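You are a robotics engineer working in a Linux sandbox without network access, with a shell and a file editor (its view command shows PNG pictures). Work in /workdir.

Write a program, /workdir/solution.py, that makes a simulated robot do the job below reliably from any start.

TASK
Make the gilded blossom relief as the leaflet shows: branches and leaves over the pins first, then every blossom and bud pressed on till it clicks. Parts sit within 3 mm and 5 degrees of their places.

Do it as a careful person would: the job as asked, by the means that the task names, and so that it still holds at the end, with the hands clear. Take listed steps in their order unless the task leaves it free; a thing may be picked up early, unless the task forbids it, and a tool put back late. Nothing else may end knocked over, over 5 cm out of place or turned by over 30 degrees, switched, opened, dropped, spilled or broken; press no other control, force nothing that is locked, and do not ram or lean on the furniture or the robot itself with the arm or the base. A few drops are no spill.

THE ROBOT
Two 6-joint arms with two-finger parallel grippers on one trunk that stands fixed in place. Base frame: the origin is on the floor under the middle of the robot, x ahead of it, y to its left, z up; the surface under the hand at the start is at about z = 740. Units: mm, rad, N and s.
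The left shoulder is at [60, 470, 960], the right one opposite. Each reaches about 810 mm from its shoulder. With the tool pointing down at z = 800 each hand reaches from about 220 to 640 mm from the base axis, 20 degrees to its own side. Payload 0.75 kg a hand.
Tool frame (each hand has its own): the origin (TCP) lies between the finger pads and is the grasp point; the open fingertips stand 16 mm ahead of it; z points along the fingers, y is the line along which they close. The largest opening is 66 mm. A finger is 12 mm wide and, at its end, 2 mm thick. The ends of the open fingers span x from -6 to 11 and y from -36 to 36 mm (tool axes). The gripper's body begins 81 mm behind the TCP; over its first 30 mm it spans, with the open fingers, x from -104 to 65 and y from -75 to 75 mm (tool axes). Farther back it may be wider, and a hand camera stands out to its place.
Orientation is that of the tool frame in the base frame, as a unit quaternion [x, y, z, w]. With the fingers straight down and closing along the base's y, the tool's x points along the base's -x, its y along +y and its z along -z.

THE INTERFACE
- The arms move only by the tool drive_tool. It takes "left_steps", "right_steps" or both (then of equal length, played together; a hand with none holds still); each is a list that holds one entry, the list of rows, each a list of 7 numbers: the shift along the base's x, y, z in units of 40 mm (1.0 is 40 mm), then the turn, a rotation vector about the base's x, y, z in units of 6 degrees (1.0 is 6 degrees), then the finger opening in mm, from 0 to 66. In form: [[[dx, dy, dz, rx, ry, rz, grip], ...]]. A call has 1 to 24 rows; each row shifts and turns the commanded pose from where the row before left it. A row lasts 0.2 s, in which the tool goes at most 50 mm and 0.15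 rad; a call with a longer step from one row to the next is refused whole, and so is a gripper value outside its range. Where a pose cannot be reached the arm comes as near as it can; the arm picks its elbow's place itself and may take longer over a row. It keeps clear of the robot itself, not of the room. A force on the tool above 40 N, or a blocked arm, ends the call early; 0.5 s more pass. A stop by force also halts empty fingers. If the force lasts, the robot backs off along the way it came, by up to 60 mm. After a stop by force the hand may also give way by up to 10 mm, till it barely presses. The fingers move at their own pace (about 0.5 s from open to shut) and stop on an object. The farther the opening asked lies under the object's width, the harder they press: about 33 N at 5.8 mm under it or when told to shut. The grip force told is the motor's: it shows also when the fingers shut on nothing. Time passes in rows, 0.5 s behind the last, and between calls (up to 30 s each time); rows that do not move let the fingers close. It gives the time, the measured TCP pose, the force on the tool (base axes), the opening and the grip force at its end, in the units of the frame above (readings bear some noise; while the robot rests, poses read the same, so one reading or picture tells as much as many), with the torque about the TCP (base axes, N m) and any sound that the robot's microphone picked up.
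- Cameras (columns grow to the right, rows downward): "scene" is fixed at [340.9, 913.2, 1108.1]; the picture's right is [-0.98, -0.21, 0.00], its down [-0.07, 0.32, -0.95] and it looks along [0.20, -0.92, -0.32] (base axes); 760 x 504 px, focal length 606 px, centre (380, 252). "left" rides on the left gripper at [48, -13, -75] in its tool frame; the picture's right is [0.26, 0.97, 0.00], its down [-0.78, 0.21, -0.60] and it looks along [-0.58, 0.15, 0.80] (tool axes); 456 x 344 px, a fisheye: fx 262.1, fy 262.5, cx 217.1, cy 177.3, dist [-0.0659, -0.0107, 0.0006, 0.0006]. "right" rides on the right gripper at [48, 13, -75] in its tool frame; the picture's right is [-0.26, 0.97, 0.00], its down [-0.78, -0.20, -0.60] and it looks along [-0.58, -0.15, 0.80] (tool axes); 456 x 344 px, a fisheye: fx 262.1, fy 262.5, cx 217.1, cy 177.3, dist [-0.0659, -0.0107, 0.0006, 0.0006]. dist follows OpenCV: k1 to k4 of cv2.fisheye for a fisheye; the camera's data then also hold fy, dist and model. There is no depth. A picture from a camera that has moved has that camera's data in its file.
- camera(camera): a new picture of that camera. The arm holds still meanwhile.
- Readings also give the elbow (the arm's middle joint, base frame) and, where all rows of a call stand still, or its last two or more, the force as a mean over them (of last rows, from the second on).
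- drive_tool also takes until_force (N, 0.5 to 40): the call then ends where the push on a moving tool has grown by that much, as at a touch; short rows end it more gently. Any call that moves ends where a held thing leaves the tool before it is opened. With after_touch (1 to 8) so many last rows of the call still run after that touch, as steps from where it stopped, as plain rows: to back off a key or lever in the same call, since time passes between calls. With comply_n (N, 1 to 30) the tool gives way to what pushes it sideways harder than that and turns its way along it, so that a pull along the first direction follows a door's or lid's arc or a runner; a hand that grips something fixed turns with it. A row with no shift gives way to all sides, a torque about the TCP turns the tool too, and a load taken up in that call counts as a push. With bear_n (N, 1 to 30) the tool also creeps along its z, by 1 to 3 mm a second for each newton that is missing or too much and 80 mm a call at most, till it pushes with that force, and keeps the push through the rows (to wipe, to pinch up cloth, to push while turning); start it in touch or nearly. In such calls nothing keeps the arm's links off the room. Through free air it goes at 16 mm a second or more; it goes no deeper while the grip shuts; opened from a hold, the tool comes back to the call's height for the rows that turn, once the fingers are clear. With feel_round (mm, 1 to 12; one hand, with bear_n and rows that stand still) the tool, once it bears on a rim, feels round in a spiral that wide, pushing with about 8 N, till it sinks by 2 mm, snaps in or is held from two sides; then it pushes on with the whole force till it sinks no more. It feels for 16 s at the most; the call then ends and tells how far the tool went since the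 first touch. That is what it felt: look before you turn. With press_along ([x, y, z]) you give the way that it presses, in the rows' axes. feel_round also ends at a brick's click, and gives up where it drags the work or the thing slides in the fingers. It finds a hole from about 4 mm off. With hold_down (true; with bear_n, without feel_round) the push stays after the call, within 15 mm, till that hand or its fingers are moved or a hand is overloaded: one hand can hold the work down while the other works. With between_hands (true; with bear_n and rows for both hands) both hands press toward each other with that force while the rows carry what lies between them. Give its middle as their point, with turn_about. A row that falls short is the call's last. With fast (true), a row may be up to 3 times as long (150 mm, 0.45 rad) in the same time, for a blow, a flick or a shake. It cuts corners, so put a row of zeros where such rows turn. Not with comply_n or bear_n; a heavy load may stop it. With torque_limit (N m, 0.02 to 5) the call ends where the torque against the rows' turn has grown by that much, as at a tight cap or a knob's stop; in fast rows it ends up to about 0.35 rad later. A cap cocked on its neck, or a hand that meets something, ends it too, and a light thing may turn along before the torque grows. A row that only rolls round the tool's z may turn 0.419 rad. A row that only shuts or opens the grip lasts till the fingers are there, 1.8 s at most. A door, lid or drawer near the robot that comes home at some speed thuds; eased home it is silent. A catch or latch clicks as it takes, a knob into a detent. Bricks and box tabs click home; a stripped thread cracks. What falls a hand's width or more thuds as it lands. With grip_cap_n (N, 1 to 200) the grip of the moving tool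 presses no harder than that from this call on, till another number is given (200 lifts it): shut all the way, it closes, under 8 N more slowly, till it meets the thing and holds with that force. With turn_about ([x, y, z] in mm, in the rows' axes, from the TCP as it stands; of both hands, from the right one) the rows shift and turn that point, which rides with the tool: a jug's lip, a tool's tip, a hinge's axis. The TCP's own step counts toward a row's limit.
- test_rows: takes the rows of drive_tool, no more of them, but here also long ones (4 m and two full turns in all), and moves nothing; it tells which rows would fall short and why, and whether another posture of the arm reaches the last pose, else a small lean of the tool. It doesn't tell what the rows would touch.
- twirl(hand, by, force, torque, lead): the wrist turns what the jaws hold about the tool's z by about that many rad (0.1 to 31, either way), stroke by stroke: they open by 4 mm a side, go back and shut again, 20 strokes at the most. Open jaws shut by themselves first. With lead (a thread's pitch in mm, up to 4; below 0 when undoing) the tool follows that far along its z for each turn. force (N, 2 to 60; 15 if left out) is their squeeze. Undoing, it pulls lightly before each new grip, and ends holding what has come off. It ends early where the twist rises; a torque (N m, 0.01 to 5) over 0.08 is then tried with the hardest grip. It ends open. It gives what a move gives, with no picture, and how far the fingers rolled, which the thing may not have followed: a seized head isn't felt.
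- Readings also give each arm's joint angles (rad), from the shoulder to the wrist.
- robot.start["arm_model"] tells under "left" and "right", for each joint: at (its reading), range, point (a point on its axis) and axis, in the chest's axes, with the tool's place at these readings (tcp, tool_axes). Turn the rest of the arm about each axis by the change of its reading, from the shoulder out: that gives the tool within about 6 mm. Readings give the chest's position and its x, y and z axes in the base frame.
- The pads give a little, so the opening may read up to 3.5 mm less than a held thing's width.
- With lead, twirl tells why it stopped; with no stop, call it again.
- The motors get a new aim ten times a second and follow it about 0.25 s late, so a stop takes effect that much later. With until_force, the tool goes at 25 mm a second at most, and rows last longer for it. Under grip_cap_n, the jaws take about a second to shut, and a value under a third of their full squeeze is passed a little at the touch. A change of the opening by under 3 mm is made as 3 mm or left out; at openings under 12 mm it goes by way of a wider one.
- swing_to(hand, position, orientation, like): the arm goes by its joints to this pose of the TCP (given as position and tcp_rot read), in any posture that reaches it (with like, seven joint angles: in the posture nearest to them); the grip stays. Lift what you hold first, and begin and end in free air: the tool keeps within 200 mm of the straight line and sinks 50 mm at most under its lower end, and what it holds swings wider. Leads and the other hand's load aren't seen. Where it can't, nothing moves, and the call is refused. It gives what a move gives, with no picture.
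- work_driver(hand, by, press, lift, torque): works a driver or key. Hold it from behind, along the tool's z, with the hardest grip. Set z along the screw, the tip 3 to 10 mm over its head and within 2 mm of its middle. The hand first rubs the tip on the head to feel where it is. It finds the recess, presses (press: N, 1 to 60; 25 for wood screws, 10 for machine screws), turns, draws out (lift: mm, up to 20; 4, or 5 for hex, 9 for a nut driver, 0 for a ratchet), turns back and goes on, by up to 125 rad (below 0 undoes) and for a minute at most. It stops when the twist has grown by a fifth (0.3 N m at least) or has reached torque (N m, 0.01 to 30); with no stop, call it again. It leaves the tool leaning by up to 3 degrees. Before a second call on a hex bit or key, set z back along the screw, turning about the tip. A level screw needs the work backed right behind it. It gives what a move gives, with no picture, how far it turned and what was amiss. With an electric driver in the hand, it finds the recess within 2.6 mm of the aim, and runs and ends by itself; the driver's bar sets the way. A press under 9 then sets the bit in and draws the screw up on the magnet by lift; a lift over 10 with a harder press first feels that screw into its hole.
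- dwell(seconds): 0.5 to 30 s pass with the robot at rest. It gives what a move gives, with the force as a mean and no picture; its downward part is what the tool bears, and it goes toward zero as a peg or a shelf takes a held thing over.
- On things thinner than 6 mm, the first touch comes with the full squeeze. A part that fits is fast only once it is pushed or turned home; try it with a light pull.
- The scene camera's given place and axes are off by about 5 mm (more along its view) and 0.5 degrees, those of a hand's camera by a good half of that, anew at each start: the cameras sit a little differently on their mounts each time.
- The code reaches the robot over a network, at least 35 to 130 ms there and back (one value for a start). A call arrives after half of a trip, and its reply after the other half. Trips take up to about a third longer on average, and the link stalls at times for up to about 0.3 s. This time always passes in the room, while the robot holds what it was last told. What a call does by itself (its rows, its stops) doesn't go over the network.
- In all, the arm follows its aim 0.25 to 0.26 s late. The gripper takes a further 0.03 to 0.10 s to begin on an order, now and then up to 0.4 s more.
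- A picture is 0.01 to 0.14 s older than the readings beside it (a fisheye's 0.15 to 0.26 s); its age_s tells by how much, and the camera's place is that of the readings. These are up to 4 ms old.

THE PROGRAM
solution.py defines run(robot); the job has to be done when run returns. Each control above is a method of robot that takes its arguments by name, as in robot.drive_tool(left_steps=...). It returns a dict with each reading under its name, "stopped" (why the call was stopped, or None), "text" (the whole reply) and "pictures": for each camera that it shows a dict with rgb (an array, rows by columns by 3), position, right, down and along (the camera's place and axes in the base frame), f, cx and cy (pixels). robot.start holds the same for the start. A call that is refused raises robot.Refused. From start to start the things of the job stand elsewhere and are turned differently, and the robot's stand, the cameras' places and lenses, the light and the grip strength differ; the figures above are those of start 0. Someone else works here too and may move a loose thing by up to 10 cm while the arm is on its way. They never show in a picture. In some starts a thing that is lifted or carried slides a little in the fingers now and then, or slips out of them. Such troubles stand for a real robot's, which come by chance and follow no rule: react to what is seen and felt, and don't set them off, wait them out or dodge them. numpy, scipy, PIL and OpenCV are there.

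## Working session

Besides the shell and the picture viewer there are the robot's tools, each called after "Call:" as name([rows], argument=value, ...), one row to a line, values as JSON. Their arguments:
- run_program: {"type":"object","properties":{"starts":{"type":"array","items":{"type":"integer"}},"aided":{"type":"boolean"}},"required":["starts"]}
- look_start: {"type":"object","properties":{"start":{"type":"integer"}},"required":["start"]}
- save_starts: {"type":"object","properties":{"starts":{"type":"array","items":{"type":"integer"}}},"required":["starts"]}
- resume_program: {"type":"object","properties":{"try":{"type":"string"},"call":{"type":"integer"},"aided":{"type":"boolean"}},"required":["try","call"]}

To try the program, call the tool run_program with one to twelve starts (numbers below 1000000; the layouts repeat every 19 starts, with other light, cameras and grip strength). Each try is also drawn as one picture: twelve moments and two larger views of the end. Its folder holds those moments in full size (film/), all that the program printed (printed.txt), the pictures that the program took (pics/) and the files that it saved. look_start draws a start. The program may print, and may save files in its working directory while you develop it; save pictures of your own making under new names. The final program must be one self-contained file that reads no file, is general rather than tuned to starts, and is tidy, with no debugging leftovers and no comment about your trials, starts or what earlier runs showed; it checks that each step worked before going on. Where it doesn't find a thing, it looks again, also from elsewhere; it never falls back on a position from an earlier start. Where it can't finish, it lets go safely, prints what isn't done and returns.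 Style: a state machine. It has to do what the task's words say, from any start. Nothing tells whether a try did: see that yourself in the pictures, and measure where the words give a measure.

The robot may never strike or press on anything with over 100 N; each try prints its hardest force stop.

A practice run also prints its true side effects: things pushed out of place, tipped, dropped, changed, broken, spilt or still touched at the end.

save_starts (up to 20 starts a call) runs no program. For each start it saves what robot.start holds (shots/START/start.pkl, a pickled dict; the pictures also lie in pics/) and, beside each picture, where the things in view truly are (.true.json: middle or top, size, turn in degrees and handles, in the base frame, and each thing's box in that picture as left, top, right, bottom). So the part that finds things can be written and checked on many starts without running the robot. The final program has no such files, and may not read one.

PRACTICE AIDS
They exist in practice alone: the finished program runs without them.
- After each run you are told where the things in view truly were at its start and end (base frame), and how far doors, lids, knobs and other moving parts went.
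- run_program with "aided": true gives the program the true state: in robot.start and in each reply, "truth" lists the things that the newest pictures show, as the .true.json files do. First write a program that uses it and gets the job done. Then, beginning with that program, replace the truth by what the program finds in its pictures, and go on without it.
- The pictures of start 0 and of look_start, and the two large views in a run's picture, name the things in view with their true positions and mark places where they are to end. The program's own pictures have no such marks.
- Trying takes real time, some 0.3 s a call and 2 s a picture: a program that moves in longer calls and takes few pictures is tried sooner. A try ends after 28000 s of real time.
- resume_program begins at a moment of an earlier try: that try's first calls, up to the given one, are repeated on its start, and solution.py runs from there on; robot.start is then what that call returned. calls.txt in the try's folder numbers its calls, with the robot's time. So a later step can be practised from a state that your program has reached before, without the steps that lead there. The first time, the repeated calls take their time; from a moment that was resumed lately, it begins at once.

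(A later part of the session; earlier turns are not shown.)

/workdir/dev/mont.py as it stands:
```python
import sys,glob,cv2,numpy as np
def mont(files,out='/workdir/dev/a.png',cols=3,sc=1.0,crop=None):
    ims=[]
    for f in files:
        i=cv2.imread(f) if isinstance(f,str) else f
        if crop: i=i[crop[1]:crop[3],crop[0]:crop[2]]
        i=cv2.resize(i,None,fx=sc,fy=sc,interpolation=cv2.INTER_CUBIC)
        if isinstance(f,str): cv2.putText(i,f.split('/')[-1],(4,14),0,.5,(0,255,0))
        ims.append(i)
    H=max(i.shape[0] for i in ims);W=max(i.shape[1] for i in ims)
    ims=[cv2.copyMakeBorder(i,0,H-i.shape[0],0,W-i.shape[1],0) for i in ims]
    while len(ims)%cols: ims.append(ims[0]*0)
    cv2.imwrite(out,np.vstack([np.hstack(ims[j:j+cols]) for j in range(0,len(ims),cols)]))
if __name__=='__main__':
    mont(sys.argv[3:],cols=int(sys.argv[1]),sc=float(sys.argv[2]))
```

```bash
cd /workdir/runs; grep -n -B12 -A14 "HUNT #918" 037_start58/trace.txt | cut -c1-220; echo ------; grep -n -B10 -A14 "HUNT #1093" 037_start64/trace.txt | cut -c1-220; echo -----; grep -n -B8 -A24 "SEARCH #346" 037_start67/trace.txt | cut -c1-220
```

```text
360-  v142 held 0.75 116 w27.7 [0.4 -0.4 -0.4 0.1 0.0 0.2]
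361-INSERT #894 t1055 sb0
362-FASTEN #904 t1065 sb0
363-  v143 held 0.85 123 w27.7 [0.4 0.6 0.3 -0.2 -0.1 0.1]
364-   #908 drive_tool None ['heard: snap']
365-    [-1.8 -0.3 41.4] [-2.5 -0.5 38.0] [-2.5 -0.2 38.2] [-2.3 -0.1 38.5] [-0.4 1.9 40.3] [0.5 1.8 39.2]F0 [-1.5 0.0 36.1]F-1 [-1.0 0.3 33.1]F1 [-0.5 0.3 30.9]F1 P7[-1.0 0.5 30.0][0 -2 7] P12[-0.8 0.6 29.2][2 3 11]!
366-    end[-0.9 0.6 29.4]
367-CHECK #912 t1073 sb0
368-  v144 check pink blossom at (-88, -5) True 0.90 133 [0.1 -0.2 -1.3 0.0 -0.2 -0.2]
369-CHOOSE #915 t1075 sb0
370-PICK #915 t1075 sb0 right pink blossom [570 -180 740] tilt 25 -> pink blossom at (-125, 36)
371-  v145 refit False 0.59 71 [0.0 0.0 0.0 0.0 0.0 0.0]
372:HUNT #918 t1080 sb1
373-  v146 fallen1 pink blossom: 0.86 63 [569 -181 0] lean 2 | 0.81 57 [581 -183 8] lean 75
374-  v147 panel True 0.83 178 [342.0 -39.3 740.0 -86.8] [0.0 0.1 0.4 -2.3 -0.8 0.4] 
375-  v148 panel False 0.62 8 [342.0 -39.3 740.0 -86.8]  
376-  v148 fallen2 pink blossom: 0.65 145 [569 -180 -0] lean 1 | 0.33 69 [578 -186 10] lean 87
377-  ADDED pink blossom [569 -180 751] lean 1 floor 0.0  TRUE [575 -175 747] tilt 0
378-PLAN_PULL #928 t1105 sb1
379-CHOOSE #928 t1105 sb1
380-PICK #928 t1105 sb1 right pink blossom [569 -180 740] tilt 25 -> pink blossom at (-125, 36)
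381-  v149 refit True 0.57 69 [-0.1 -0.2 -0.6 2.3 -1.4 0.7]
382-  v150 refit True 0.76 129 [0.0 -0.3 0.8 -2.6 0.6 0.7]
383-    shut 27.7
384-CARRY #940 t1123 sb1
385-ALIGN #942 t1127 sb1
386-  v151 held 0.73 127 w27.7* [0.0 -0.4 0.7 1.1 -0.6 -0.3]
------
438-FASTEN #1080 t1250 sb1
439-  v160 held 0.86 37 w14.5 [0.9 -0.9 -0.0 0.3 0.1 -0.0]
440-   #1083 drive_tool None ['heard: snap']
441-    [-2.2 0.6 42.2] [-2.3 -1.0 39.6] [-2.7 -1.0 38.8] [-3.4 -0.9 38.9] [-2.7 -0.6 39.0] [-0.6 0.5 38.0]F3 [-1.5 0.5 35.5]F2 [-1.3 0.3 34.6]F2 [-1.1 0.5 32.8]F2 [-1.5 0.3 30.8]F2 P7[-0.6 0.2 29.9][5 4 4]!
442-    end[-0.4 0.4 29.9]
443-CHECK #1087 t1257 sb1
444-  v161 check bud at (85, 0) True 0.90 76 [1.1 0.2 0.0 0.1 0.0 -0.5]
445-CHOOSE #1090 t1259 sb0
446-PICK #1090 t1259 sb0 right bud [309 -281 740] tilt 0 -> bud at (-40, -87)
447-  v162 refit False 0.00 0 [0.0 0.0 0.0 0.0 0.0 0.0]
448:HUNT #1093 t1263 sb1
449-  v163 fallen1 bud: 0.93 57 [329 -345 3] lean 28 | 0.90 54 [328 -345 -0] lean 8
450-  v165 panel True 0.66 52 [343.2 -45.2 739.0 -88.2] [-0.0 -0.0 0.0 1.4 -0.4 -0.2] 
451-  v165 fallen2 bud: 0.95 134 [327 -345 -1] lean 1 | 0.65 89 [322 -340 2] lean 44
452-  ADDED bud [327 -345 748] lean 1 floor 0.0 
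453-PLAN_PULL #1103 t1282 sb1
454-CHOOSE #1103 t1282 sb1
455-PICK #1103 t1282 sb1 right bud [327 -345 739] tilt 0 -> bud at (-40, -87)
456-  v166 refit True 0.95 78 [-0.0 -0.0 0.0 -1.0 -0.0 -0.1]
457-  v167 refit True 0.89 79 [-0.0 0.0 0.0 -0.1 0.2 -0.1]
458-    shut 14.5
459-CARRY #1113 t1296 sb1
460-ALIGN #1115 t1301 sb1
461-  v168 held 0.84 37 w14.5 [0.3 -1.2 0.0 0.9 -0.4 -0.5]
462-  v169 held 0.89 42 w14.5 [-0.4 0.7 0.0 -0.2 -0.1 0.3]
-----
136-  v68 held 0.86 256 w9.8 [0.1 -0.1 -0.0 -0.0 -0.0 0.0]
137-INSERT #319 t435 sb0
138-FASTEN #335 t451 sb0
139-  v69 held 0.91 289 w9.8 [-0.1 0.3 0.1 0.0 0.1 -0.1]
140-    [-1.3 -0.6 41.5] [-0.5 -0.5 39.2] [-1.6 0.2 38.6] [-1.8 0.2 38.2] [-1.3 -0.1 39.1] [-0.5 -0.3 36.9]F0 [-0.1 -0.0 34.8]F1 [0.5 -0.1 33.8]F1 [-0.3 0.2 32.5]F0 [-0.1 0.5 31.0]F3 [-1.1 0.2 28.6]F6 [-0.2 -0.0 26.4]F2 
141-CHECK #340 t455 sb0
142-  v70 check bent branch at (58, -52) True 0.95 398 [0.2 -0.5 -0.2 0.1 0.2 -0.2]
143-CHOOSE #343 t456 sb0
144:SEARCH #346 t460 sb1
145-  v72 panel False 0.00 0 [356.7 -34.6 739.7 -91.8]  
146-  v72 parts  missing ['th'] 16
147-  v73 panel False 0.00 0 [356.7 -34.6 739.7 -91.8]  
148-  v73 parts  missing ['th'] 16
149-  v74 panel False 0.00 0 [356.7 -34.6 739.7 -91.8]  
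150-  v74 parts th missing [] 17
151-PLAN_PULL #355 t473 sb1
152-CHOOSE #355 t473 sb1
153-PICK #355 t473 sb1 left thick branch [327 290 740] tilt 0 -> thick branch at (-75, -52)
154-  v75 refit True 0.91 298 [-0.1 0.0 -0.2 3.0 3.7 -0.0]
155-  v76 refit True 0.91 366 [-0.1 -0.0 -0.1 0.4 -0.5 -0.5]
156-    shut 13.2
157-CARRY #364 t483 sb1
158-ALIGN #366 t487 sb1
159-  v77 held 0.96 349 w13.2 [-0.2 -0.7 0.1 1.2 -0.3 -0.3]
160-  v77 panel True 0.96 337 [356.3 -36.0 739.8 -91.7] [0.1 -0.2 0.1 2.6 0.2 1.9] 
161-  v78 held 0.89 328 w13.2 [-0.2 0.1 -0.1 0.0 -0.1 -0.1]
162-INSERT #371 t490 sb1
163-FASTEN #388 t507 sb1
164-  v79 held 0.82 297 w13.2 [0.7 -0.3 -0.0 -0.2 -0.0 0.3]
165-    [-0.6 -0.6 39.0] [-2.1 -0.4 37.7] [-1.5 -0.1 38.7] [-0.5 0.4 39.5] [-0.1 0.3 37.2]F2 [1.9 -0.6 36.4]F2 [-1.4 -0.6 33.5]F1 [-0.8 -0.4 32.2]F2 [-0.9 -0.1 30.7]F2 [-0.9 -0.1 28.9]F9 [-0.6 -0.0 29.0]F13 [0.0 0.2 25.4
166-CHECK #393 t511 sb1
167-  v80 check thick branch at (-75, -52) True 0.97 363 [0.3 -0.2 -0.3 0.3 0.0 -0.7]
168-CHOOSE #396 t513 sb0
```

```bash
cd /workdir/runs; sed -n 1,70p 037_start67/trace.txt | cut -c1-200; echo; grep -n "parts\|bud" 037_start64/trace.txt | cut -c1-160 | head -40; cat 037_start64/printed.txt | head -50
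```

```text
CALIBRATE #0 t0 sb0
  v1 panel True 0.97 302 [508.7 29.0 740.2 -104.4] [-0.0 -0.0 -104.4 -11.3 29.0 0.2] [-0.0 0.3 0.1 1.2 -0.7 0.4]
  v2 panel True 0.98 407 [507.8 25.1 740.2 -105.8] [-0.0 0.0 -1.4 3.9 -0.0 -0.0] [-0.0 0.3 0.1 0.4 -0.9 1.9]
  v3 panel True 0.99 398 [507.9 26.0 740.6 -105.2] [-0.1 -0.0 0.6 -0.6 -0.7 0.3] [0.0 0.2 0.1 0.6 -0.6 1.3]
  v4 panel True 0.99 439 [507.0 26.6 740.3 -103.6] [0.0 0.0 1.5 0.2 -1.2 -0.3] [-0.0 0.1 0.2 0.7 -0.6 -0.3]
  v5 panel True 0.98 298 [508.6 27.8 740.2 -103.3] [0.0 -0.0 0.3 -1.5 1.3 -0.1] [0.5 -0.0 -0.1 -0.3 -1.1 4.4]
  v6 panel True 0.99 353 [508.9 27.9 740.3 -103.3] [-0.1 0.0 0.0 -0.3 -0.6 -0.3] [0.3 -0.1 0.0 -0.2 -1.3 4.1]
  v7 panel True 0.99 364 [508.1 27.0 740.2 -103.4] [-0.0 0.1 -0.1 0.9 -0.5 0.6] [0.4 -0.0 0.1 -0.5 -1.3 4.3]
  v8 panel True 0.99 372 [508.3 27.2 740.2 -103.3] [0.0 -0.0 0.1 -0.1 0.4 0.0] [0.4 0.0 -0.2 -0.5 -1.1 4.3]
  v9 panel False 0.84 27 [508.3 27.2 740.2 -103.3]  [0.4 0.0 -0.2 -0.5 -1.1 4.3]
  v9 parts bu bu bu wh pi wh wh pi pi pi missing ['th', 'lo', 'fo', 'be', 'le', 'pi', 'wh'] 10
  v10 panel True 0.93 86 [508.5 27.0 740.1 -103.1] [0.0 -0.0 0.2 0.4 0.3 -0.3] [0.4 0.0 -0.2 -0.5 -1.1 4.2]
  v10 parts bu wh wh pi wh pi pi pi missing ['th', 'lo', 'fo', 'be', 'le', 'wh'] 12
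  v11 panel False 0.58 7 [508.5 27.0 740.1 -103.1]  [0.4 0.0 -0.2 -0.5 -1.1 4.2]
  v11 parts bu wh pi pi wh wh missing ['th', 'lo', 'fo', 'be', 'le', 'wh'] 12
  v12 panel True 0.80 290 [508.6 27.1 740.1 -103.1] [0.0 -0.0 -0.0 0.1 0.2 -0.3] [0.4 0.1 -0.2 -0.5 -1.1 4.2]
  v12 parts bu bu wh wh pi pi wh pi missing ['th', 'lo', 'fo', 'be', 'le'] 13
  v13 panel True 0.69 71 [508.6 26.6 739.9 -103.2] [-0.1 0.0 -0.2 0.6 -0.5 -0.7] [0.1 0.3 -0.0 0.7 -0.6 -0.5]
  v13 parts lo be missing ['th', 'fo', 'le'] 15
  v14 panel True 0.96 132 [508.4 27.6 740.1 -103.2] [-0.1 0.2 0.1 -2.4 -1.1 -1.7] [0.1 0.3 -0.0 0.6 -0.6 -0.5]
  v14 parts lo fo be le le le missing ['th'] 19
  v15 panel False 0.00 0 [508.4 27.6 740.1 -103.2]  [0.1 0.3 -0.0 0.6 -0.6 -0.5]
  v15 parts fo be missing ['th'] 19
  v16 panel True 0.96 294 [508.5 27.3 740.2 -103.2] [0.1 -0.1 -0.0 1.0 0.7 1.1] [0.1 0.1 0.1 0.6 -0.6 -0.6]
  v16 parts lo be missing ['th'] 19
SEARCH #51 t97 sb0
  v17 panel True 0.81 69 [507.1 27.2 740.1 -103.2] [-0.2 0.1 -0.0 0.2 -2.5 -1.0] 
  v17 parts  missing ['th'] 19
  v18 panel False 0.00 0 [507.1 27.2 740.1 -103.2]  
  v18 parts  missing ['th'] 19
  v19 panel False 0.00 0 [507.1 27.2 740.1 -103.2]  
  v19 parts  missing ['th'] 19
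  v20 parts th missing ['lo'] 19
  v21 parts  missing ['lo'] 19
  v22 parts  missing ['lo'] 19
  v23 panel False 0.00 0 [508.7 26.6 740.0 -103.2]  
  v23 parts  missing ['lo'] 19
  v24 panel False 0.72 29 [508.7 26.6 740.0 -103.2]  
  v24 parts lo missing ['th'] 19
  v25 panel True 0.72 76 [507.8 26.5 739.9 -103.1] [-0.1 0.0 0.0 0.1 -1.7 -0.9] 
  v25 parts  missing ['th'] 19
  v26 parts  missing ['th'] 19
  v27 panel False 0.00 0 [508.1 27.1 739.9 -103.0]  
  v27 parts  missing ['th'] 19
  v28 parts  missing ['th'] 19
  v29 panel True 0.75 95 [508.8 27.2 740.1 -103.1] [0.0 0.1 0.1 -0.5 -0.0 0.4] 
  v29 parts  missing ['th'] 19
  v30 panel False 0.00 0 [508.8 27.2 740.1 -103.1]  
  v30 parts  missing ['th'] 19
  v31 panel False 0.00 0 [508.8 27.2 740.1 -103.1]  
  v31 parts  missing ['th'] 19
  v32 parts  missing ['th'] 19
  v33 panel True 0.97 258 [509.8 28.4 740.4 -102.8] [0.2 0.2 0.2 -2.9 2.3 1.4] 
  v33 parts  missing ['th'] 19
  v34 parts  missing ['th'] 19
  v35 panel False 0.00 0 [509.2 28.4 740.5 -102.9]  
  v35 parts  missing ['th'] 19
  v36 panel False 0.88 29 [509.2 28.4 740.5 -102.9]  
  v36 parts  missing ['th'] 19
  v37 panel False 0.81 22 [509.2 28.4 740.5 -102.9]  
  v37 parts  missing ['th'] 19
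  v38 parts  missing ['th'] 19
  v39 panel False 0.00 0 [508.9 28.3 740.5 -103.0]  
  v39 parts  missing ['th'] 19
  v40 parts  missing ['th'] 19
PLAN_PULL #124 t212 sb2
PICK #124 t212 sb2 right white blossom [410 -190 740] tilt 0 -> [485 -350]
  v41 refit True 0.97 144 [-0.0 -0.0 -0.2 0.4 0.4 -0.2]
  v42 refit True 0.98 192 [-0.0 -0.0 0.2 0.1 0.2 -0.1]
    shut 32.2

11:  v9 parts bu bu bu wh wh pi pi wh pi pi missing ['th', 'lo', 'fo', 'be', 'le', 'pi', 'wh'] 10
13:  v10 parts bu bu wh wh wh pi pi pi missing ['th', 'lo', 'fo', 'be', 'le'] 13
15:  v11 parts bu bu pi wh wh missing ['th', 'lo', 'fo', 'be', 'le'] 13
17:  v12 parts bu pi wh pi wh wh pi pi missing ['th', 'lo', 'fo', 'be', 'le'] 13
19:  v13 parts fo lo th be missing ['le'] 17
21:  v14 parts lo le be le missing ['le'] 19
23:  v15 parts be le missing ['le'] 19
25:  v16 parts lo be th pi missing ['le'] 19
27:  v17 parts le le le missing [] 20
421:PICK #1031 t1196 sb0 right bud [495 -406 741] tilt 0 -> bud at (85, 0)
444:  v161 check bud at (85, 0) True 0.90 76 [1.1 0.2 0.0 0.1 0.0 -0.5]
446:PICK #1090 t1259 sb0 right bud [309 -281 740] tilt 0 -> bud at (-40, -87)
449:  v163 fallen1 bud: 0.93 57 [329 -345 3] lean 28 | 0.90 54 [328 -345 -0] lean 8
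451:  v165 fallen2 bud: 0.95 134 [327 -345 -1] lean 1 | 0.65 89 [322 -340 2] lean 44
452:  ADDED bud [327 -345 748] lean 1 floor 0.0 
455:PICK #1103 t1282 sb1 right bud [327 -345 739] tilt 0 -> bud at (-40, -87)
473:  v171 check bud at (-40, -87) True 0.89 73 [0.6 0.8 0.0 -0.2 0.1 -0.5]
475:PICK #1146 t1330 sb0 right bud [572 -261 741] tilt 10 -> bud at (-20, 60)
493:  v177 check bud at (-20, 60) True 0.88 77 [0.9 0.3 -0.0 0.1 0.1 -0.0]
The relief is made.
calls 1259 views 185 clock 1473.7 cpu 65 wall 1547
```

```bash
cd /workdir/dev; cat src/e_scene.py
```

```text
# ---------------------------------------------------------------- what is known of the table

# Ways in which a part may slide in the fingers: a lean, a turn, and shifts along the tool's x and z.
SLIDES = np.vstack([np.zeros(4), np.diag([.25, .2, 4, 4]), -np.diag([.25, .2, 4, 4])])


class Part:
    """A loose part with its pose in the base frame. It is `known` once it has been seen from near by."""

    def __init__(self, kind, pose, known=False):
        self.kind, self.pose, self.known, self.floor = kind, pose, known, pose[2, 3]


class Place:
    """Where a part belongs, in the panel's axes; `filled` is the pose in which a part has been seen there."""

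    def __init__(self, kind, u, v, z):
        self.kind, self.pose = kind, shift(u, v, z)
        self.filled, self.clicked, self.presses = None, False, 0

    def sits_on(self, pin):
        return norm(self.kind.holes + self.pose[:2, 3] - pin).min() < 1

    def __str__(self):
        return '%s at (%.0f, %.0f)' % (self.kind.name, *self.pose[:2, 3])


class Hold:
    """A part's pose in the tool's axes. A picture tells its depth badly, so fits start from an anchor."""

    def __init__(self, kind, pose):
        self.kind, self.pose, self.anchor, self.depth_doubt, self.gauged = kind, pose, pose, 1., False

    def see(self, pose):
        """Takes a fitted pose; a part that has slid gets a new anchor."""
        slide = untwist(inv(self.anchor) @ pose)
        if norm(slide[:3]) > .06 or norm(slide[3:]) > 3:
            self.anchor, self.depth_doubt, self.gauged = pose, 1.5, False
        self.pose = pose

    def gauge(self, eye, lower_by):
        """Moves the part along the line of sight, since a touch has shown it to be that much lower."""
        ray = apply(inv(self.pose), eye) - [0, 0, self.kind.level]
        self.pose = self.anchor = self.pose @ shift(-lower_by * ray / ray[2])
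        self.depth_doubt, self.gauged = .15, True


class View:
    """A picture, with the arm's angles when it was taken and, once found, the panel's pose as it shows it."""

    def __init__(self, arm, picture):
        self.arm, self.picture, self.angles = arm, picture, arm.angles
        self.panel = None

    @property
    def camera(self):
        return self.arm.camera(self.angles)


class Scene:
    """A Kalman filter over both arms' errors and the panel's pose, and a list of the loose parts."""

    PANEL_AT = slice(24, 28)
    ARM_DOUBT = np.r_[[.012] * 3, [.045] * 3, [.007] * 3, [2.5] * 3]
    ARM_NOISE = np.r_[[.0007] * 3, [.0015] * 3, [.0005] * 3, [.15] * 3]

    def __init__(self, arms):
        self.state = np.r_[np.zeros(24), 520, 0, 740, 0]
        self.doubt = spread(self.ARM_DOUBT, self.ARM_DOUBT, 1, 1, 1.5, .01)
        self.share = {arm: slice(12 * n, 12 * n + 12) for n, arm in enumerate(arms)}
        for arm in arms:
            arm.errors = self.state[self.share[arm]]
        self.panel_known, self.creep, self.parts = False, (0, 0), []
        self.places = [Place(kind, *kind.middle, FACE) for kind in BRANCHES]
        self.places += [Place(LEAF, u, v, FACE) for u, v in LEAF_PINS]
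        self.places += [Place(kind, u, v, SHOULDER) for kind, pins in
                        ((BUD, LEAF_PINS), (PINK, PINK_PINS), (WHITE, WHITE_PINS)) for u, v in pins]

    @property
    def panel(self):
        return flat(*self.state[self.PANEL_AT])

    @property
    def table(self):
        return self.state[26]

    def relief(self, without=None):
        """The panel with what lies on it, as solids in the panel's axes."""
        return PANEL.solids + [solid for place in self.places if place.filled is not None and place is not without
                               for solid in moved(place.kind.solids, place.filled)]

    def loosen_panel(self, distance, angle, pose=None):
        """Allows for the panel having moved, to a given pose if that is known."""
        self.doubt[self.PANEL_AT, self.PANEL_AT] += spread(distance, distance, 0, angle)
        if pose is not None:
            self.state[[24, 25, 27]] = pose[0, 3], pose[1, 3], yaw_of(pose)

    def view(self, arm, picture):
        """Finds the fingers in a new picture, which tells where the camera sits on the hand, and blots them out."""
        if arm.opening > 60 and len(arm.finger_fits) < 7:
            wedges = finger_solids(arm.opening)[:2]
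            match = picture.match(wedges, inv(arm.mount), spread([.007] * 3, [3] * 3), widest=16)
            arm.finger_fits.append(untwist(arm.mount @ match.pose))
            arm.fingers = inv(arm.mount) @ twist(np.median(arm.finger_fits, 0))
        picture.hide((finger_solids(arm.opening), arm.fingers), 3)
        return View(arm, picture)

    def forecast(self, view, body):
        """A body's pose in the camera's axes, how it hangs on the state, and the doubt about it."""
        def seen(state):
            return inv(view.arm.camera(view.angles, state[self.share[view.arm]])) @ body(state)

        pose, slopes = seen(self.state), np.zeros((6, 28))
        for k in np.r_[self.share[view.arm], self.PANEL_AT]:
            slopes[:, k] = untwist(inv(pose) @ seen(self.state + 1e-5 * np.eye(28)[k])) / 1e-5
        noise = slopes[:, self.share[view.arm]] * self.ARM_NOISE
        return pose, slopes, slopes @ self.doubt @ slopes.T + noise @ noise.T

    def settle_waists(self):
        """Takes the waists' errors as known, since one arm's views can't tell them from the panel's pose."""
        for k in (0, 12):
            self.doubt -= np.outer(self.doubt[k], self.doubt[k]) / (self.doubt[k, k] + 1e-9)
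        self.creep = .7, .003

    def find_panel(self, view, others=(), anywhere=True):
        """Fits the panel to a view, where it was or else anywhere, and learns from that."""
        self.loosen_panel(*self.creep)
        solids = self.relief()
        match = self.fit_panel(view, self.panel, solids, others) if self.panel_known else Match(None, None)
        if match.score < .75 and anywhere:
            found = view.picture.candidates(PANEL, view.camera, self.table, (450, 0), 280, 2)
            poses = [pose @ turn for _, pose in found for turn in PANEL.turns]
            if self.panel_known:
                poses.append(self.panel)
            best = max((self.fit_panel(view, pose, solids, others, 50) for pose in poses),
                       key=lambda rival: rival.merit, default=match)
            if best.merit > max(1.3 * match.merit, 45) and best.score > .55:
                match, self.panel_known = best, True
                self.loosen_panel(50, .5, view.camera @ match.pose)
        if match.score < .5 or match.agreeing < 30:
            return False
        before = self.state.copy()
        for _ in range(2):
            guess, slopes, doubt = self.forecast(view, lambda state: flat(*state[self.PANEL_AT]))
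            gain = self.doubt @ slopes.T @ np.linalg.inv(doubt)
            self.state[:] = before + gain @ (untwist(inv(guess) @ match.pose) + slopes @ (self.state - before))
        self.doubt -= gain @ (doubt - match.covariance) @ gain.T
        self.doubt = (self.doubt + self.doubt.T) / 2
        view.panel = view.camera @ match.pose
        return True

    def fit_panel(self, view, pose, solids, others, slack=0):
        """Fits the panel near a pose; the slack is in mm, on top of the filter's doubt."""
        offset = inv(self.panel) @ pose
        guess, _, doubt = self.forecast(view, lambda state: flat(*state[self.PANEL_AT]) @ offset)
        doubt += spread(0, 0, slack / 100, slack, slack, 0)
        pixels = 3 * view.picture.focal[0] * np.sqrt(np.trace(doubt[3:, 3:]) + 1e4 * doubt[2, 2]) / norm(guess[:3, 3])
        return view.picture.match(solids, guess, doubt, others, max(6, pixels))

    def fit_part(self, view, kind, pose, others, widest, shaded=False):
        """Fits a part that lies level near the given pose."""
        guess, _, doubt = self.forecast(view, lambda state: shift(0, 0, state[26] - self.table) @ pose)
        doubt += spread([.004 if kind is kind.upright else .03] * 2, .001 if kind is BUD else .15, 6, 6, .2)
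        return view.picture.match(kind.solids, guess, doubt, others, widest, shaded)

    def things(self, camera, without=None):
        """The panel and the loose parts, as bodies in a camera's axes."""
        return [(self.relief(), inv(camera) @ self.panel)] + [(part.kind.solids, inv(camera) @ part.pose)
                                                              for part in self.parts if part is not without]

    def refit(self, view, part, least):
        """Finds a loose part again from near by; tells whether it still lies there."""
        kind, others, pose = part.kind, self.things(view.camera, part), part.pose
        if kind is not kind.upright:
            pose = flat(*pose[:2, 3], part.floor, yaw_of(pose))
        turns = (0, .33, -.33) if kind in (LEAF, PINK, WHITE) else (0,)
        for shaded, turn in product({False, bool(self.on_panel(pose[:3, 3]))}, turns):
            match = self.fit_part(view, kind, pose @ frame(rz(turn * kind.period)), others, 16, shaded)
            if match.score > least:
                part.pose, part.known = view.camera @ match.pose, True
                return True
        return False

    def guess_fallen(self, view, kind, middle, half):
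        """Rough poses for a part that may lie any way up, on the table or the panel, the likeliest first."""
        picture, camera, guesses = view.picture, view.camera, []
        for solids, pose in self.things(camera):
            picture.hide(([solid for solid in solids if solid.colour == kind.colour], pose), 1)
        for lying, raised in product(attitudes(kind), (False, True)):
            floor, side = (self.table + (FACE + 3), 1) if raised else (self.table, -1)
            if self.on_panel(np.r_[middle[:2], 0], side * half) != raised:
                continue
            for score, pose in picture.candidates(lying, camera, floor, middle, half, 4, True):
                point = pose[:3, 3]
                if (norm(point[:2] - middle[:2]) < 1.2 * half and self.on_panel(point, side * 15) == raised
                        and within_table(point)):
                    guesses.append((-score, lying, pose))
        return [guess[1:] for guess in sorted(guesses, key=first)]

    def find_fallen(self, views, kind, middle, half):
        """Matches in the base frame for a fallen part, each fitted to the views in turn; the best come first."""
        others, centre, matches = {view: self.things(view.camera) for view in views}, shift(0, 0, kind.level), []
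        for order in permutations(views):
            for lying, pose in self.guess_fallen(order[0], kind, middle, half)[:32 // len(views)]:
                solids, pose = moved(lying.solids, inv(lying.attitude @ centre)), pose @ lying.attitude @ centre
                doubt, fits = spread([.15 if kind in BRANCHES else .3] * 3, [5] * 3), {}
                for view in order + order[:-1]:
                    widest = 4 if fits else 10
                    fits[view] = view.picture.match(solids, inv(view.camera) @ pose, doubt, others[view], widest)
                    pose, doubt = view.camera @ fits[view].pose, fits[view].covariance + spread([.01] * 3, [.7] * 3)
                pose = pose @ inv(centre)
                if self.may_lie(kind, pose):
                    agreeing, visible = np.sum([(fit.agreeing, fit.visible) for fit in fits.values()], 0)
                    matches.append(Match(pose, doubt, agreeing, visible))
        return sorted(matches, key=lambda match: -match.merit)

    def gap_under(self, kind, pose):
        points = apply(pose, kind.skin)
        return (points[:, 2] - self.table - FACE * self.on_panel(points, -3)).min()

    def may_lie(self, kind, pose):
        """Whether a part rests on something at a pose, and isn't a known one seen twice."""
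        twins = [part.pose @ part.kind.attitude for part in self.parts if part.kind.upright is kind]
        twins += [self.panel @ place.filled for place in self.places if place.kind is kind and place.filled is not None]
        gaps = [norm(apply(twin - pose, kind.level * UP)) for twin in twins]
        return -8 < self.gap_under(kind, pose) < 20 and min(gaps, default=np.inf) > 12

    def add_fallen(self, kind, pose):
        """Adds a loose part in any attitude; one that seems to hover just over its floor is set down on it."""
        gap = self.gap_under(kind, pose)
        if gap < 2.5:
            pose = shift(0, 0, -gap) @ pose
        if lean_of(pose) < 6 * DEG and pose[2, 3] < self.table + 5:
            self.parts.append(Part(kind, flat(*pose[:2, 3], self.table, yaw_of(pose)), True))
        else:
            tumbled = Tumbled(kind, pose[:3, :3])
            self.parts.append(Part(tumbled, pose @ inv(tumbled.attitude), True))

    def carry_along(self, before):
        """Loose parts on the panel go with it."""
        for part in self.parts:
            if (abs((inv(before) @ part.pose)[:2, 3]) < HALF_PANEL).all():
                part.pose = self.panel @ inv(before) @ part.pose

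    def check_place(self, view, place):
        """Fits the part on a place and tells whether it sits down on its pins; its turn is noted."""
        if view.panel is None:
            return False
        kind, panel = place.kind, inv(view.camera) @ view.panel
        seat = place.pose @ frame(rz(round(yaw_of(place.filled) / kind.period) * kind.period))
        doubt = spread(.03, .03, 1e-3 if kind is BUD else .05, 1, 1, 2)
        match = view.picture.match(kind.solids, panel @ seat, doubt, [(self.relief(place), panel)])
        error = inv(panel @ seat) @ match.pose
        if (match.score < .55 or match.agreeing < 25 or norm(error[:2, 3]) > 2.5 or abs(error[2, 3]) > 3
                or lean_of(error) > 4 * DEG):
            return False
        place.filled = seat if kind in BRANCHES else seat @ frame(rz(yaw_of(error)))
        return True

    def fit_held(self, view, hold):
        """Fits a part between the fingers, near where it was gripped or, if it has slid, farther off."""
        def fit(tool_twist, slack, depth, widest):
            guess = view.arm.fingers @ shift(middle) @ twist(np.array(tool_twist, float)) @ shift(-middle) @ hold.anchor
            doubt = spread(np.array([.03, .03, 1e-3 if kind is BUD else .03, 1.5, 1.5]) * slack, depth)
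            return view.picture.match(kind.solids, guess, doubt, behind, widest, shaded=True)

        kind = hold.kind
        middle = apply(hold.anchor, [0, 0, kind.level]) if kind not in BRANCHES else TIP
        behind = [(self.relief(), inv(view.camera) @ self.panel)]
        match = fit([0] * 6, 1, hold.depth_doubt, 6)
        if match.score < .75:
            rivals = [fit([0, lean, turn, x, 0, z], 3, 3, 10) for lean, turn, x, z in SLIDES]
            best = max(rivals, key=lambda rival: rival.merit)
            match = best if best.merit > 1.15 * match.merit else match
        if match.score > .45:
            hold.see(inv(view.arm.fingers) @ match.pose)
        return match.score > .45

    def on_panel(self, point, margin=0.):
        return (abs(apply(inv(self.panel), point)[..., :2]) < HALF_PANEL + margin).all(-1)

    def fast(self, place):
        """Whether the part on a place has clicked home, or lies under one that has."""
        return any(other.clicked and place.sits_on(other.pose[:2, 3]) for other in self.places)

    def tumbled(self):
        return [part for part in self.parts if part.kind is not part.kind.upright]

    def find_parts(self, view, middle, kinds=KINDS, half=240):
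        """Updates the list of loose parts from a square of the table; gives those that were seen."""
        picture, camera, found = view.picture, view.camera, []
        panel = [(PANEL.solids[:1], inv(camera) @ self.panel)]
        for kind in kinds:
            for _, rough in picture.candidates(kind, camera, self.table, middle, half, 2 if kind in BRANCHES else 7):
                distance = norm(rough[:3, 3] - camera[:3, 3])
                if self.on_panel(rough[:3, 3]) or not within_table(rough[:3, 3]) or distance > 480:
                    continue
                match = self.fit_part(view, kind, rough, panel, 10 if distance < 220 else 6)
                outline = picture.focal[0] / distance * (330 if kind in BRANCHES else 2 * np.pi * kind.radius) / 1.6
                least = (.65, .45) if kind in BRANCHES else (.45, .25)
                if match.score > least[0] and match.agreeing > least[1] * outline:
                    found.append((match.score * match.merit / outline, Part(kind, camera @ match.pose)))
        seen = []
        for _, part in sorted(found, key=lambda pair: -pair[0]):
            if not any(overlap(part, other) for other in seen + self.tumbled()):
                seen.append(part)
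        for old in list(self.parts):
            sought = old.kind in kinds and (abs(old.pose[:2, 3] - middle[:2]) < half).all()
            if (sought and in_plain_view(view, old)) or any(overlap(old, part) for part in seen):
                self.parts.remove(old)
        self.parts += seen
        return seen


def in_plain_view(view, part):
    """Whether a part lies so near and so well within a picture that it can't be overlooked."""
    points = apply(inv(view.camera) @ part.pose, np.c_[part.kind.discs[:, :2], part.kind.discs[:, 3] / 2])
    return norm(points).max() < 330 and all(view.picture.shows(view.picture.project(points + off)).all()
                                            for off in np.vstack([np.eye(3), -np.eye(3)]) * 14)


def within_table(point):
    return 185 < point[0] < 900 and abs(point[1]) < 680


def discs_of(kind, pose):
    """A thing's covering discs in the base frame: x, y, radius, top."""
    tops = apply(pose, kind.discs[:, [0, 1, 3]])
    return np.c_[tops[:, :2], kind.discs[:, 2], tops[:, 2]]


def overlap(a, b):
    """Whether two parts must be the same one."""
    these, those = discs_of(a.kind, a.pose), discs_of(b.kind, b.pose)
    near = norm(these[:, None, :2] - those[None, :, :2]) < .7 * (these[:, None, 2] + those[None, :, 2])
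    return max(near.any(0).mean(), near.any(1).mean()) > .3 or (a.kind.upright is b.kind.upright in BRANCHES)
```

```bash
cd /workdir/dev; python3 mont.py 3 1 ../runs/037_start67/v013.jpg ../runs/037_start67/v014.jpg ../runs/037_start67/v016.jpg ../runs/037_start67/v020.jpg ../runs/037_start67/v024.jpg ../runs/037_start67/v074.jpg
```

```text
(no output)
```

View /workdir/dev/a.png

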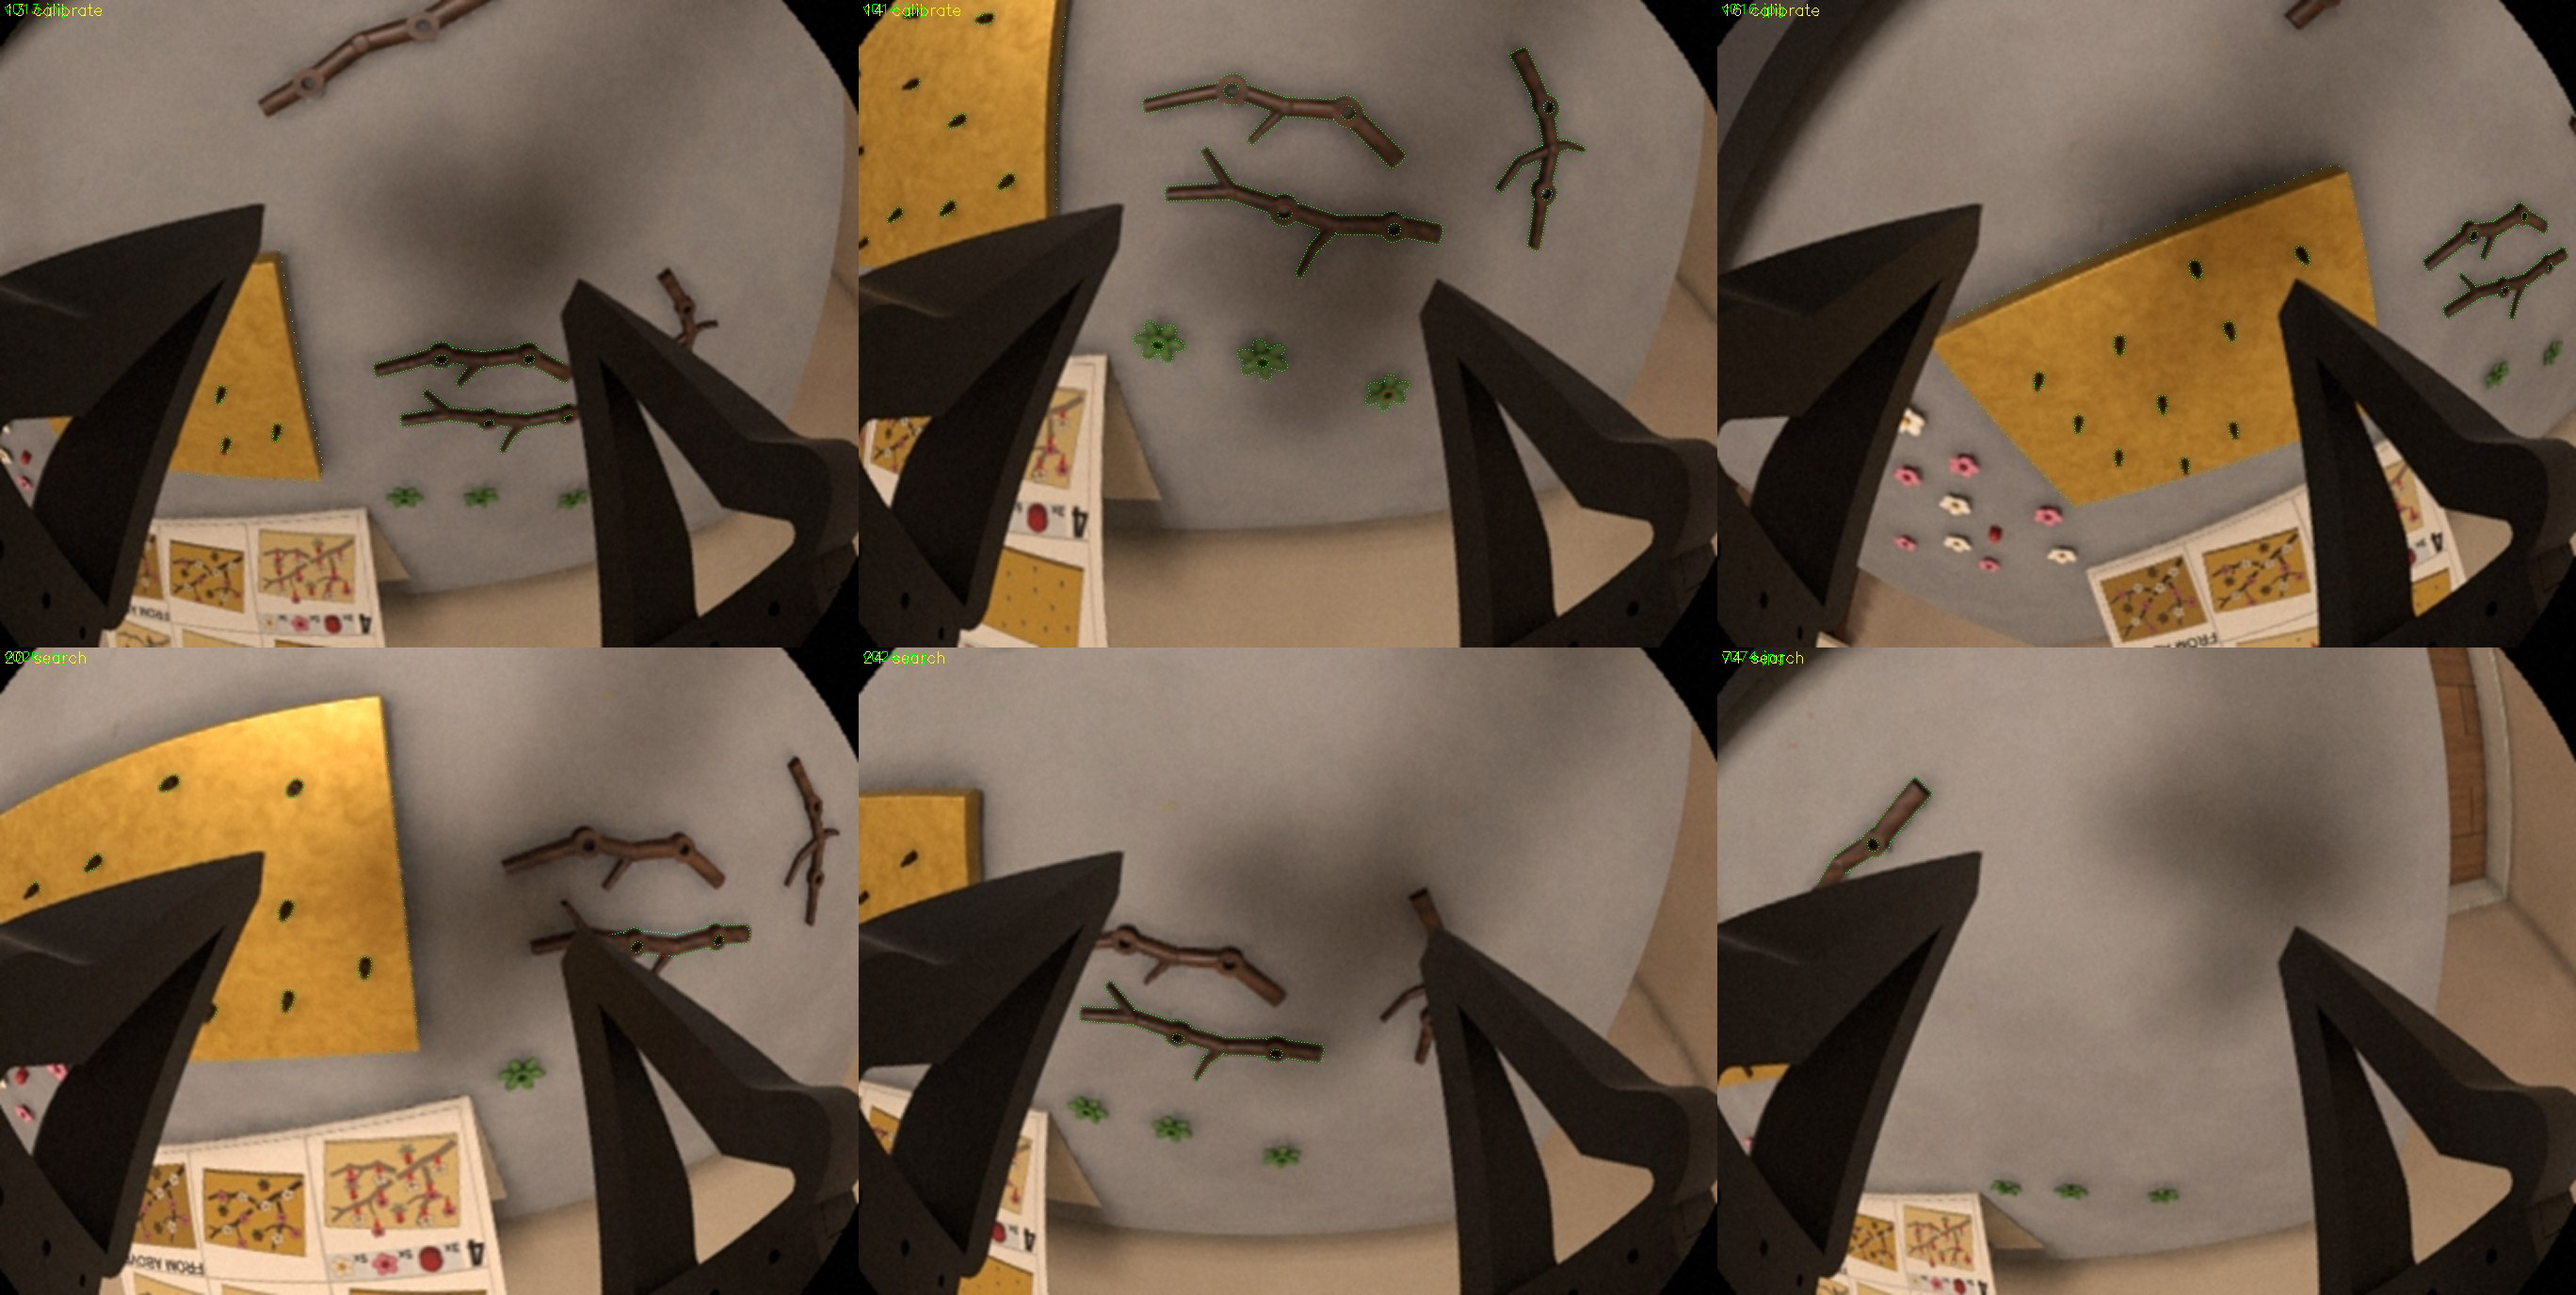

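```bash
cd /workdir/dev; cat rec.py | head -60; cat f2.py | head -30; sed -n 28,60p ../runs/037_start64/trace.txt | cut -c1-200; grep -n "^PICK\|^SLIDE\|^SET" ../runs/037_start64/trace.txt | cut -c1-170
```

```text
"""dev only: wraps the robot, records everything"""
import pickle,time,glob,cv2,numpy as np
def folder(run):
    return '/workdir/runs/'+run if isinstance(run,str) else glob.glob('/workdir/runs/%03d_*'%run)[0]
class Lazy(dict):
    def __missing__(s,k):
        if k!='rgb': raise KeyError(k)
        return cv2.imread(s['file'])[...,::-1].copy()
def load(run):
    import os
    log=pickle.load(open(folder(run)+'/log.pkl','rb'))
    files=sorted(glob.glob(folder(run)+'/pics/*.png'),key=lambda f:int(os.path.basename(f).split('_')[0]))
    todo=[(r,cam) for name,k,r in log for cam,p in r.get('pictures',{}).items() if 'rgb' not in p]
    for (r,cam),f in zip(todo[::-1],files[::-1]):
        assert cam in f; r['pictures'][cam]=Lazy(r['pictures'][cam],file=f)
    return log
class Rec:
    def __init__(s,robot,say=print):
        s.say=say; s.first=0
        s.robot=robot; s.start=robot.start; s.Refused=robot.Refused; s.log=[('start',None,robot.start)]; s.last=robot.start; s.n=0; s.truth=robot.start.get('truth')
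    def __getattr__(s,name):
        f=getattr(s.robot,name)
        def call(**k):
            r=f(**k); s.n+=1; s.truth=r.get('truth') or s.truth
            s.log.append((name,k,dict(r,truth=r.get('truth') if name=='camera' else None,pictures={c:{a:b for a,b in p.items() if a!='rgb'} for c,p in r.get('pictures',{}).items()})))
            if 'clock' in r: s.last=r
            extra=[l for l in r['text'].split('\n') if not l.startswith(('stops so far','stopped in','clock','left_','right_','chest','left joints','right joints'))]
            if name!='camera' and (extra or r['stopped']): s.say('   #%d'%s.n,name,r['stopped'],extra)
            return r
        return call
    def save(s): pickle.dump([s.log[0]]*s.first+s.log,open('log.pkl','wb'))
import tracer
from tracer import *
import sys
def load(run,call):
    j,name,k=Un(open(folder(run)+'/ck/%d.pkl'%call,'rb')).load()
    for a in j.arms: a.errors=j.scene.state[j.scene.share[a]]
    return j,name
if __name__=='__main__':
    j,name=load('026_start7',1797); print(name)
    for part in j.scene.tumbled():
        take=j.planner.taking(part); put=np.array([g.righting for g in grips_for(part.kind)])
        print(part.kind.name,part.pose[:3,3].round(),lean_of(part.kind.attitude)/DEG,len(put),take.min(),put.min())
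        for g,t,p in zip(grips_for(part.kind),take.T,put):
            if p<np.inf or t.min()<10: print('  tilt %.0f head %.0f w %.0f sp %.0f'%(g.tilt/DEG,np.arctan2(-g.tool[1,0],-g.tool[0,0])/DEG,g.width,g.opening-g.width),t.round(1),round(p,1))
PLAN_PULL #54 t109 sb0
PICK #54 t109 sb0 right pink blossom [386 -145 741] tilt 0 -> [460 -275]
  v18 refit True 0.91 113 [-0.0 0.0 1.0 0.4 0.9 -0.3]
  v19 refit True 0.89 141 [-0.1 0.1 -0.3 -0.6 -0.3 -0.2]
    shut 27.5
SET_DOWN #64 t125 sb0
  v20 held 0.89 131 w27.5 [-1.0 -0.7 -0.2 -0.4 -0.3 0.8]
    F[1 1 2] F[-7 -4 7]
  v21 refit True 0.90 114 [-0.0 0.0 0.4 -0.1 -0.2 -0.3]
PLAN_PULL #79 t141 sb0
PICK #79 t141 sb0 right white blossom [411 -206 740] tilt 0 -> [510 -475]
  v22 refit True 0.97 136 [0.0 0.0 0.2 0.6 0.6 -0.5]
  v23 refit True 0.97 172 [-0.0 0.0 -0.1 0.1 0.2 -0.5]
    shut 32.2
SET_DOWN #88 t150 sb0
  v24 held 0.92 159 w32.2 [-0.7 0.1 -0.0 2.0 0.2 -0.1]
    F[-5 0 2] F[-7 1 3]
  v25 refit True 0.97 135 [0.1 0.1 0.1 1.0 -0.1 -0.5]
PLAN_PULL #103 t167 sb0
PICK #103 t167 sb0 right pink blossom [511 -143 740] tilt 10 -> [510 -550]
  v26 refit True 0.93 111 [0.0 0.1 -0.1 2.1 -0.7 -0.3]
  v27 refit True 0.93 139 [0.0 0.0 0.3 -0.0 0.7 0.2]
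    shut 27.5
SET_DOWN #115 t180 sb0
  v28 held 0.89 124 w27.5 [-0.1 -1.0 0.3 -0.5 0.8 -0.2]
    F[-1 0 2] F[-7 1 4]
  v29 refit True 0.96 115 [0.1 0.1 -0.2 -2.0 0.6 -0.6]
PLAN_PULL #130 t197 sb0
SLIDE #130 t197 sb0 left [ 25. -55.] [-96 -54 0] from [497.2 47.5 740.6 -88.9] expect [400.9 -5.4] -87 tilt 18
  v30 panel True 0.99 365 [498.0 48.0 740.5 -88.8] [-0.0 -0.1 0.2 -0.1 1.0 0.3] 
    shut 6.7
    [-4 8 -5]w7 [7 -4 -6]w7 [12 -5 -4]w7 [9 -4 -7]w7 [9 -7 -6]w7 [9 -7 -6]w7 [8 -8 -8]w7 [3 -1 -7]w7 [-0 3 -6]w7
  v31 panel True 0.99 350 [393.9 -9.2 740.5 -88.7] [-0.0 0.0 -1.2 0.6 0.6 -0.1] 
29:PICK #54 t109 sb0 right pink blossom [386 -145 741] tilt 0 -> [460 -275]
33:SET_DOWN #64 t125 sb0
38:PICK #79 t141 sb0 right white blossom [411 -206 740] tilt 0 -> [510 -475]
42:SET_DOWN #88 t150 sb0
47:PICK #103 t167 sb0 right pink blossom [511 -143 740] tilt 10 -> [510 -550]
51:SET_DOWN #115 t180 sb0
56:SLIDE #130 t197 sb0 left [ 25. -55.] [-96 -54 0] from [497.2 47.5 740.6 -88.9] expect [400.9 -5.4] -87 tilt 18
62:SLIDE #153 t231 sb0 left [ 25. -55.] [-34 -22 0] from [393.9 -9.2 740.5 -88.7] expect [358.9 -29.8] -88 tilt 18
69:PICK #169 t253 sb0 left thick branch [443 289 741] tilt 0 -> thick branch at (-75, -52)
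84:PICK #204 t290 sb0 left long branch [598 334 740] tilt 25 -> long branch at (48, 29)
99:PICK #245 t337 sb0 left forked branch [388 484 741] tilt 0 -> forked branch at (-82, 25)
121:PICK #303 t398 sb0 left bent branch [518 332 740] tilt 18 -> bent branch at (58, -52)
138:PICK #345 t446 sb0 left leaf rosette [665 248 740] tilt 25 -> leaf rosette at (-20, 60)
153:PICK #382 t487 sb0 left leaf rosette [699 388 740] tilt 25 -> leaf rosette at (-40, -87)
169:PICK #418 t527 sb0 left leaf rosette [680 98 740] tilt 44 -> [285 200]
173:SET_DOWN #429 t543 sb0
179:PICK #445 t567 sb0 left leaf rosette [286 198 739] tilt 25 -> leaf rosette at (85, 0)
199:PICK #496 t623 sb0 right white blossom [431 -341 741] tilt 0 -> white blossom at (25, -55)
216:PICK #538 t671 sb0 right white blossom [521 -255 740] tilt 0 -> white blossom at (75, 50)
233:PICK #575 t711 sb0 right white blossom [511 -475 740] tilt 10 -> white blossom at (-45, -35)
250:PICK #615 t756 sb0 right white blossom [652 -223 740] tilt 25 -> white blossom at (-105, -70)
285:PICK #708 t854 sb0 right white blossom [704 -314 741] tilt 25 -> white blossom at (-75, 55)
303:PICK #748 t900 sb0 right pink blossom [490 -350 741] tilt 10 -> pink blossom at (30, 85)
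332:PICK #820 t974 sb0 right pink blossom [371 -263 741] tilt 0 -> pink blossom at (90, -50)
357:PICK #877 t1033 sb0 right pink blossom [460 -275 740] tilt 0 -> pink blossom at (20, 8)
374:PICK #914 t1073 sb0 right pink blossom [508 -550 740] tilt 18 -> pink blossom at (-88, -5)
391:PICK #948 t1111 sb0 right pink blossom [642 -281 741] tilt 25 -> pink blossom at (-125, 36)
421:PICK #1031 t1196 sb0 right bud [495 -406 741] tilt 0 -> bud at (85, 0)
446:PICK #1090 t1259 sb0 right bud [309 -281 740] tilt 0 -> bud at (-40, -87)
455:PICK #1103 t1282 sb1 right bud [327 -345 739] tilt 0 -> bud at (-40, -87)
475:PICK #1146 t1330 sb0 right bud [572 -261 741] tilt 10 -> bud at (-20, 60)
498:SLIDE #1197 t1384 sb0 right [  44.79 -109.1 ] [73 32 0] from [341.8 -44.5 739.2 -88.3] expect [415.0 -12.2] -88 tilt 0
504:SLIDE #1219 t1419 sb0 right [  74.65 -109.1 ] [72 34 0] from [417.1 -24.2 739.2 -86.3] expect [480.8 20.3] -81 tilt 0
510:SLIDE #1240 t1446 sb0 right [149.3  -87.28] [2 30 0] from [478.3 16.8 739.3 -80.7] expect [486.7 43.9] -83 tilt 0
```

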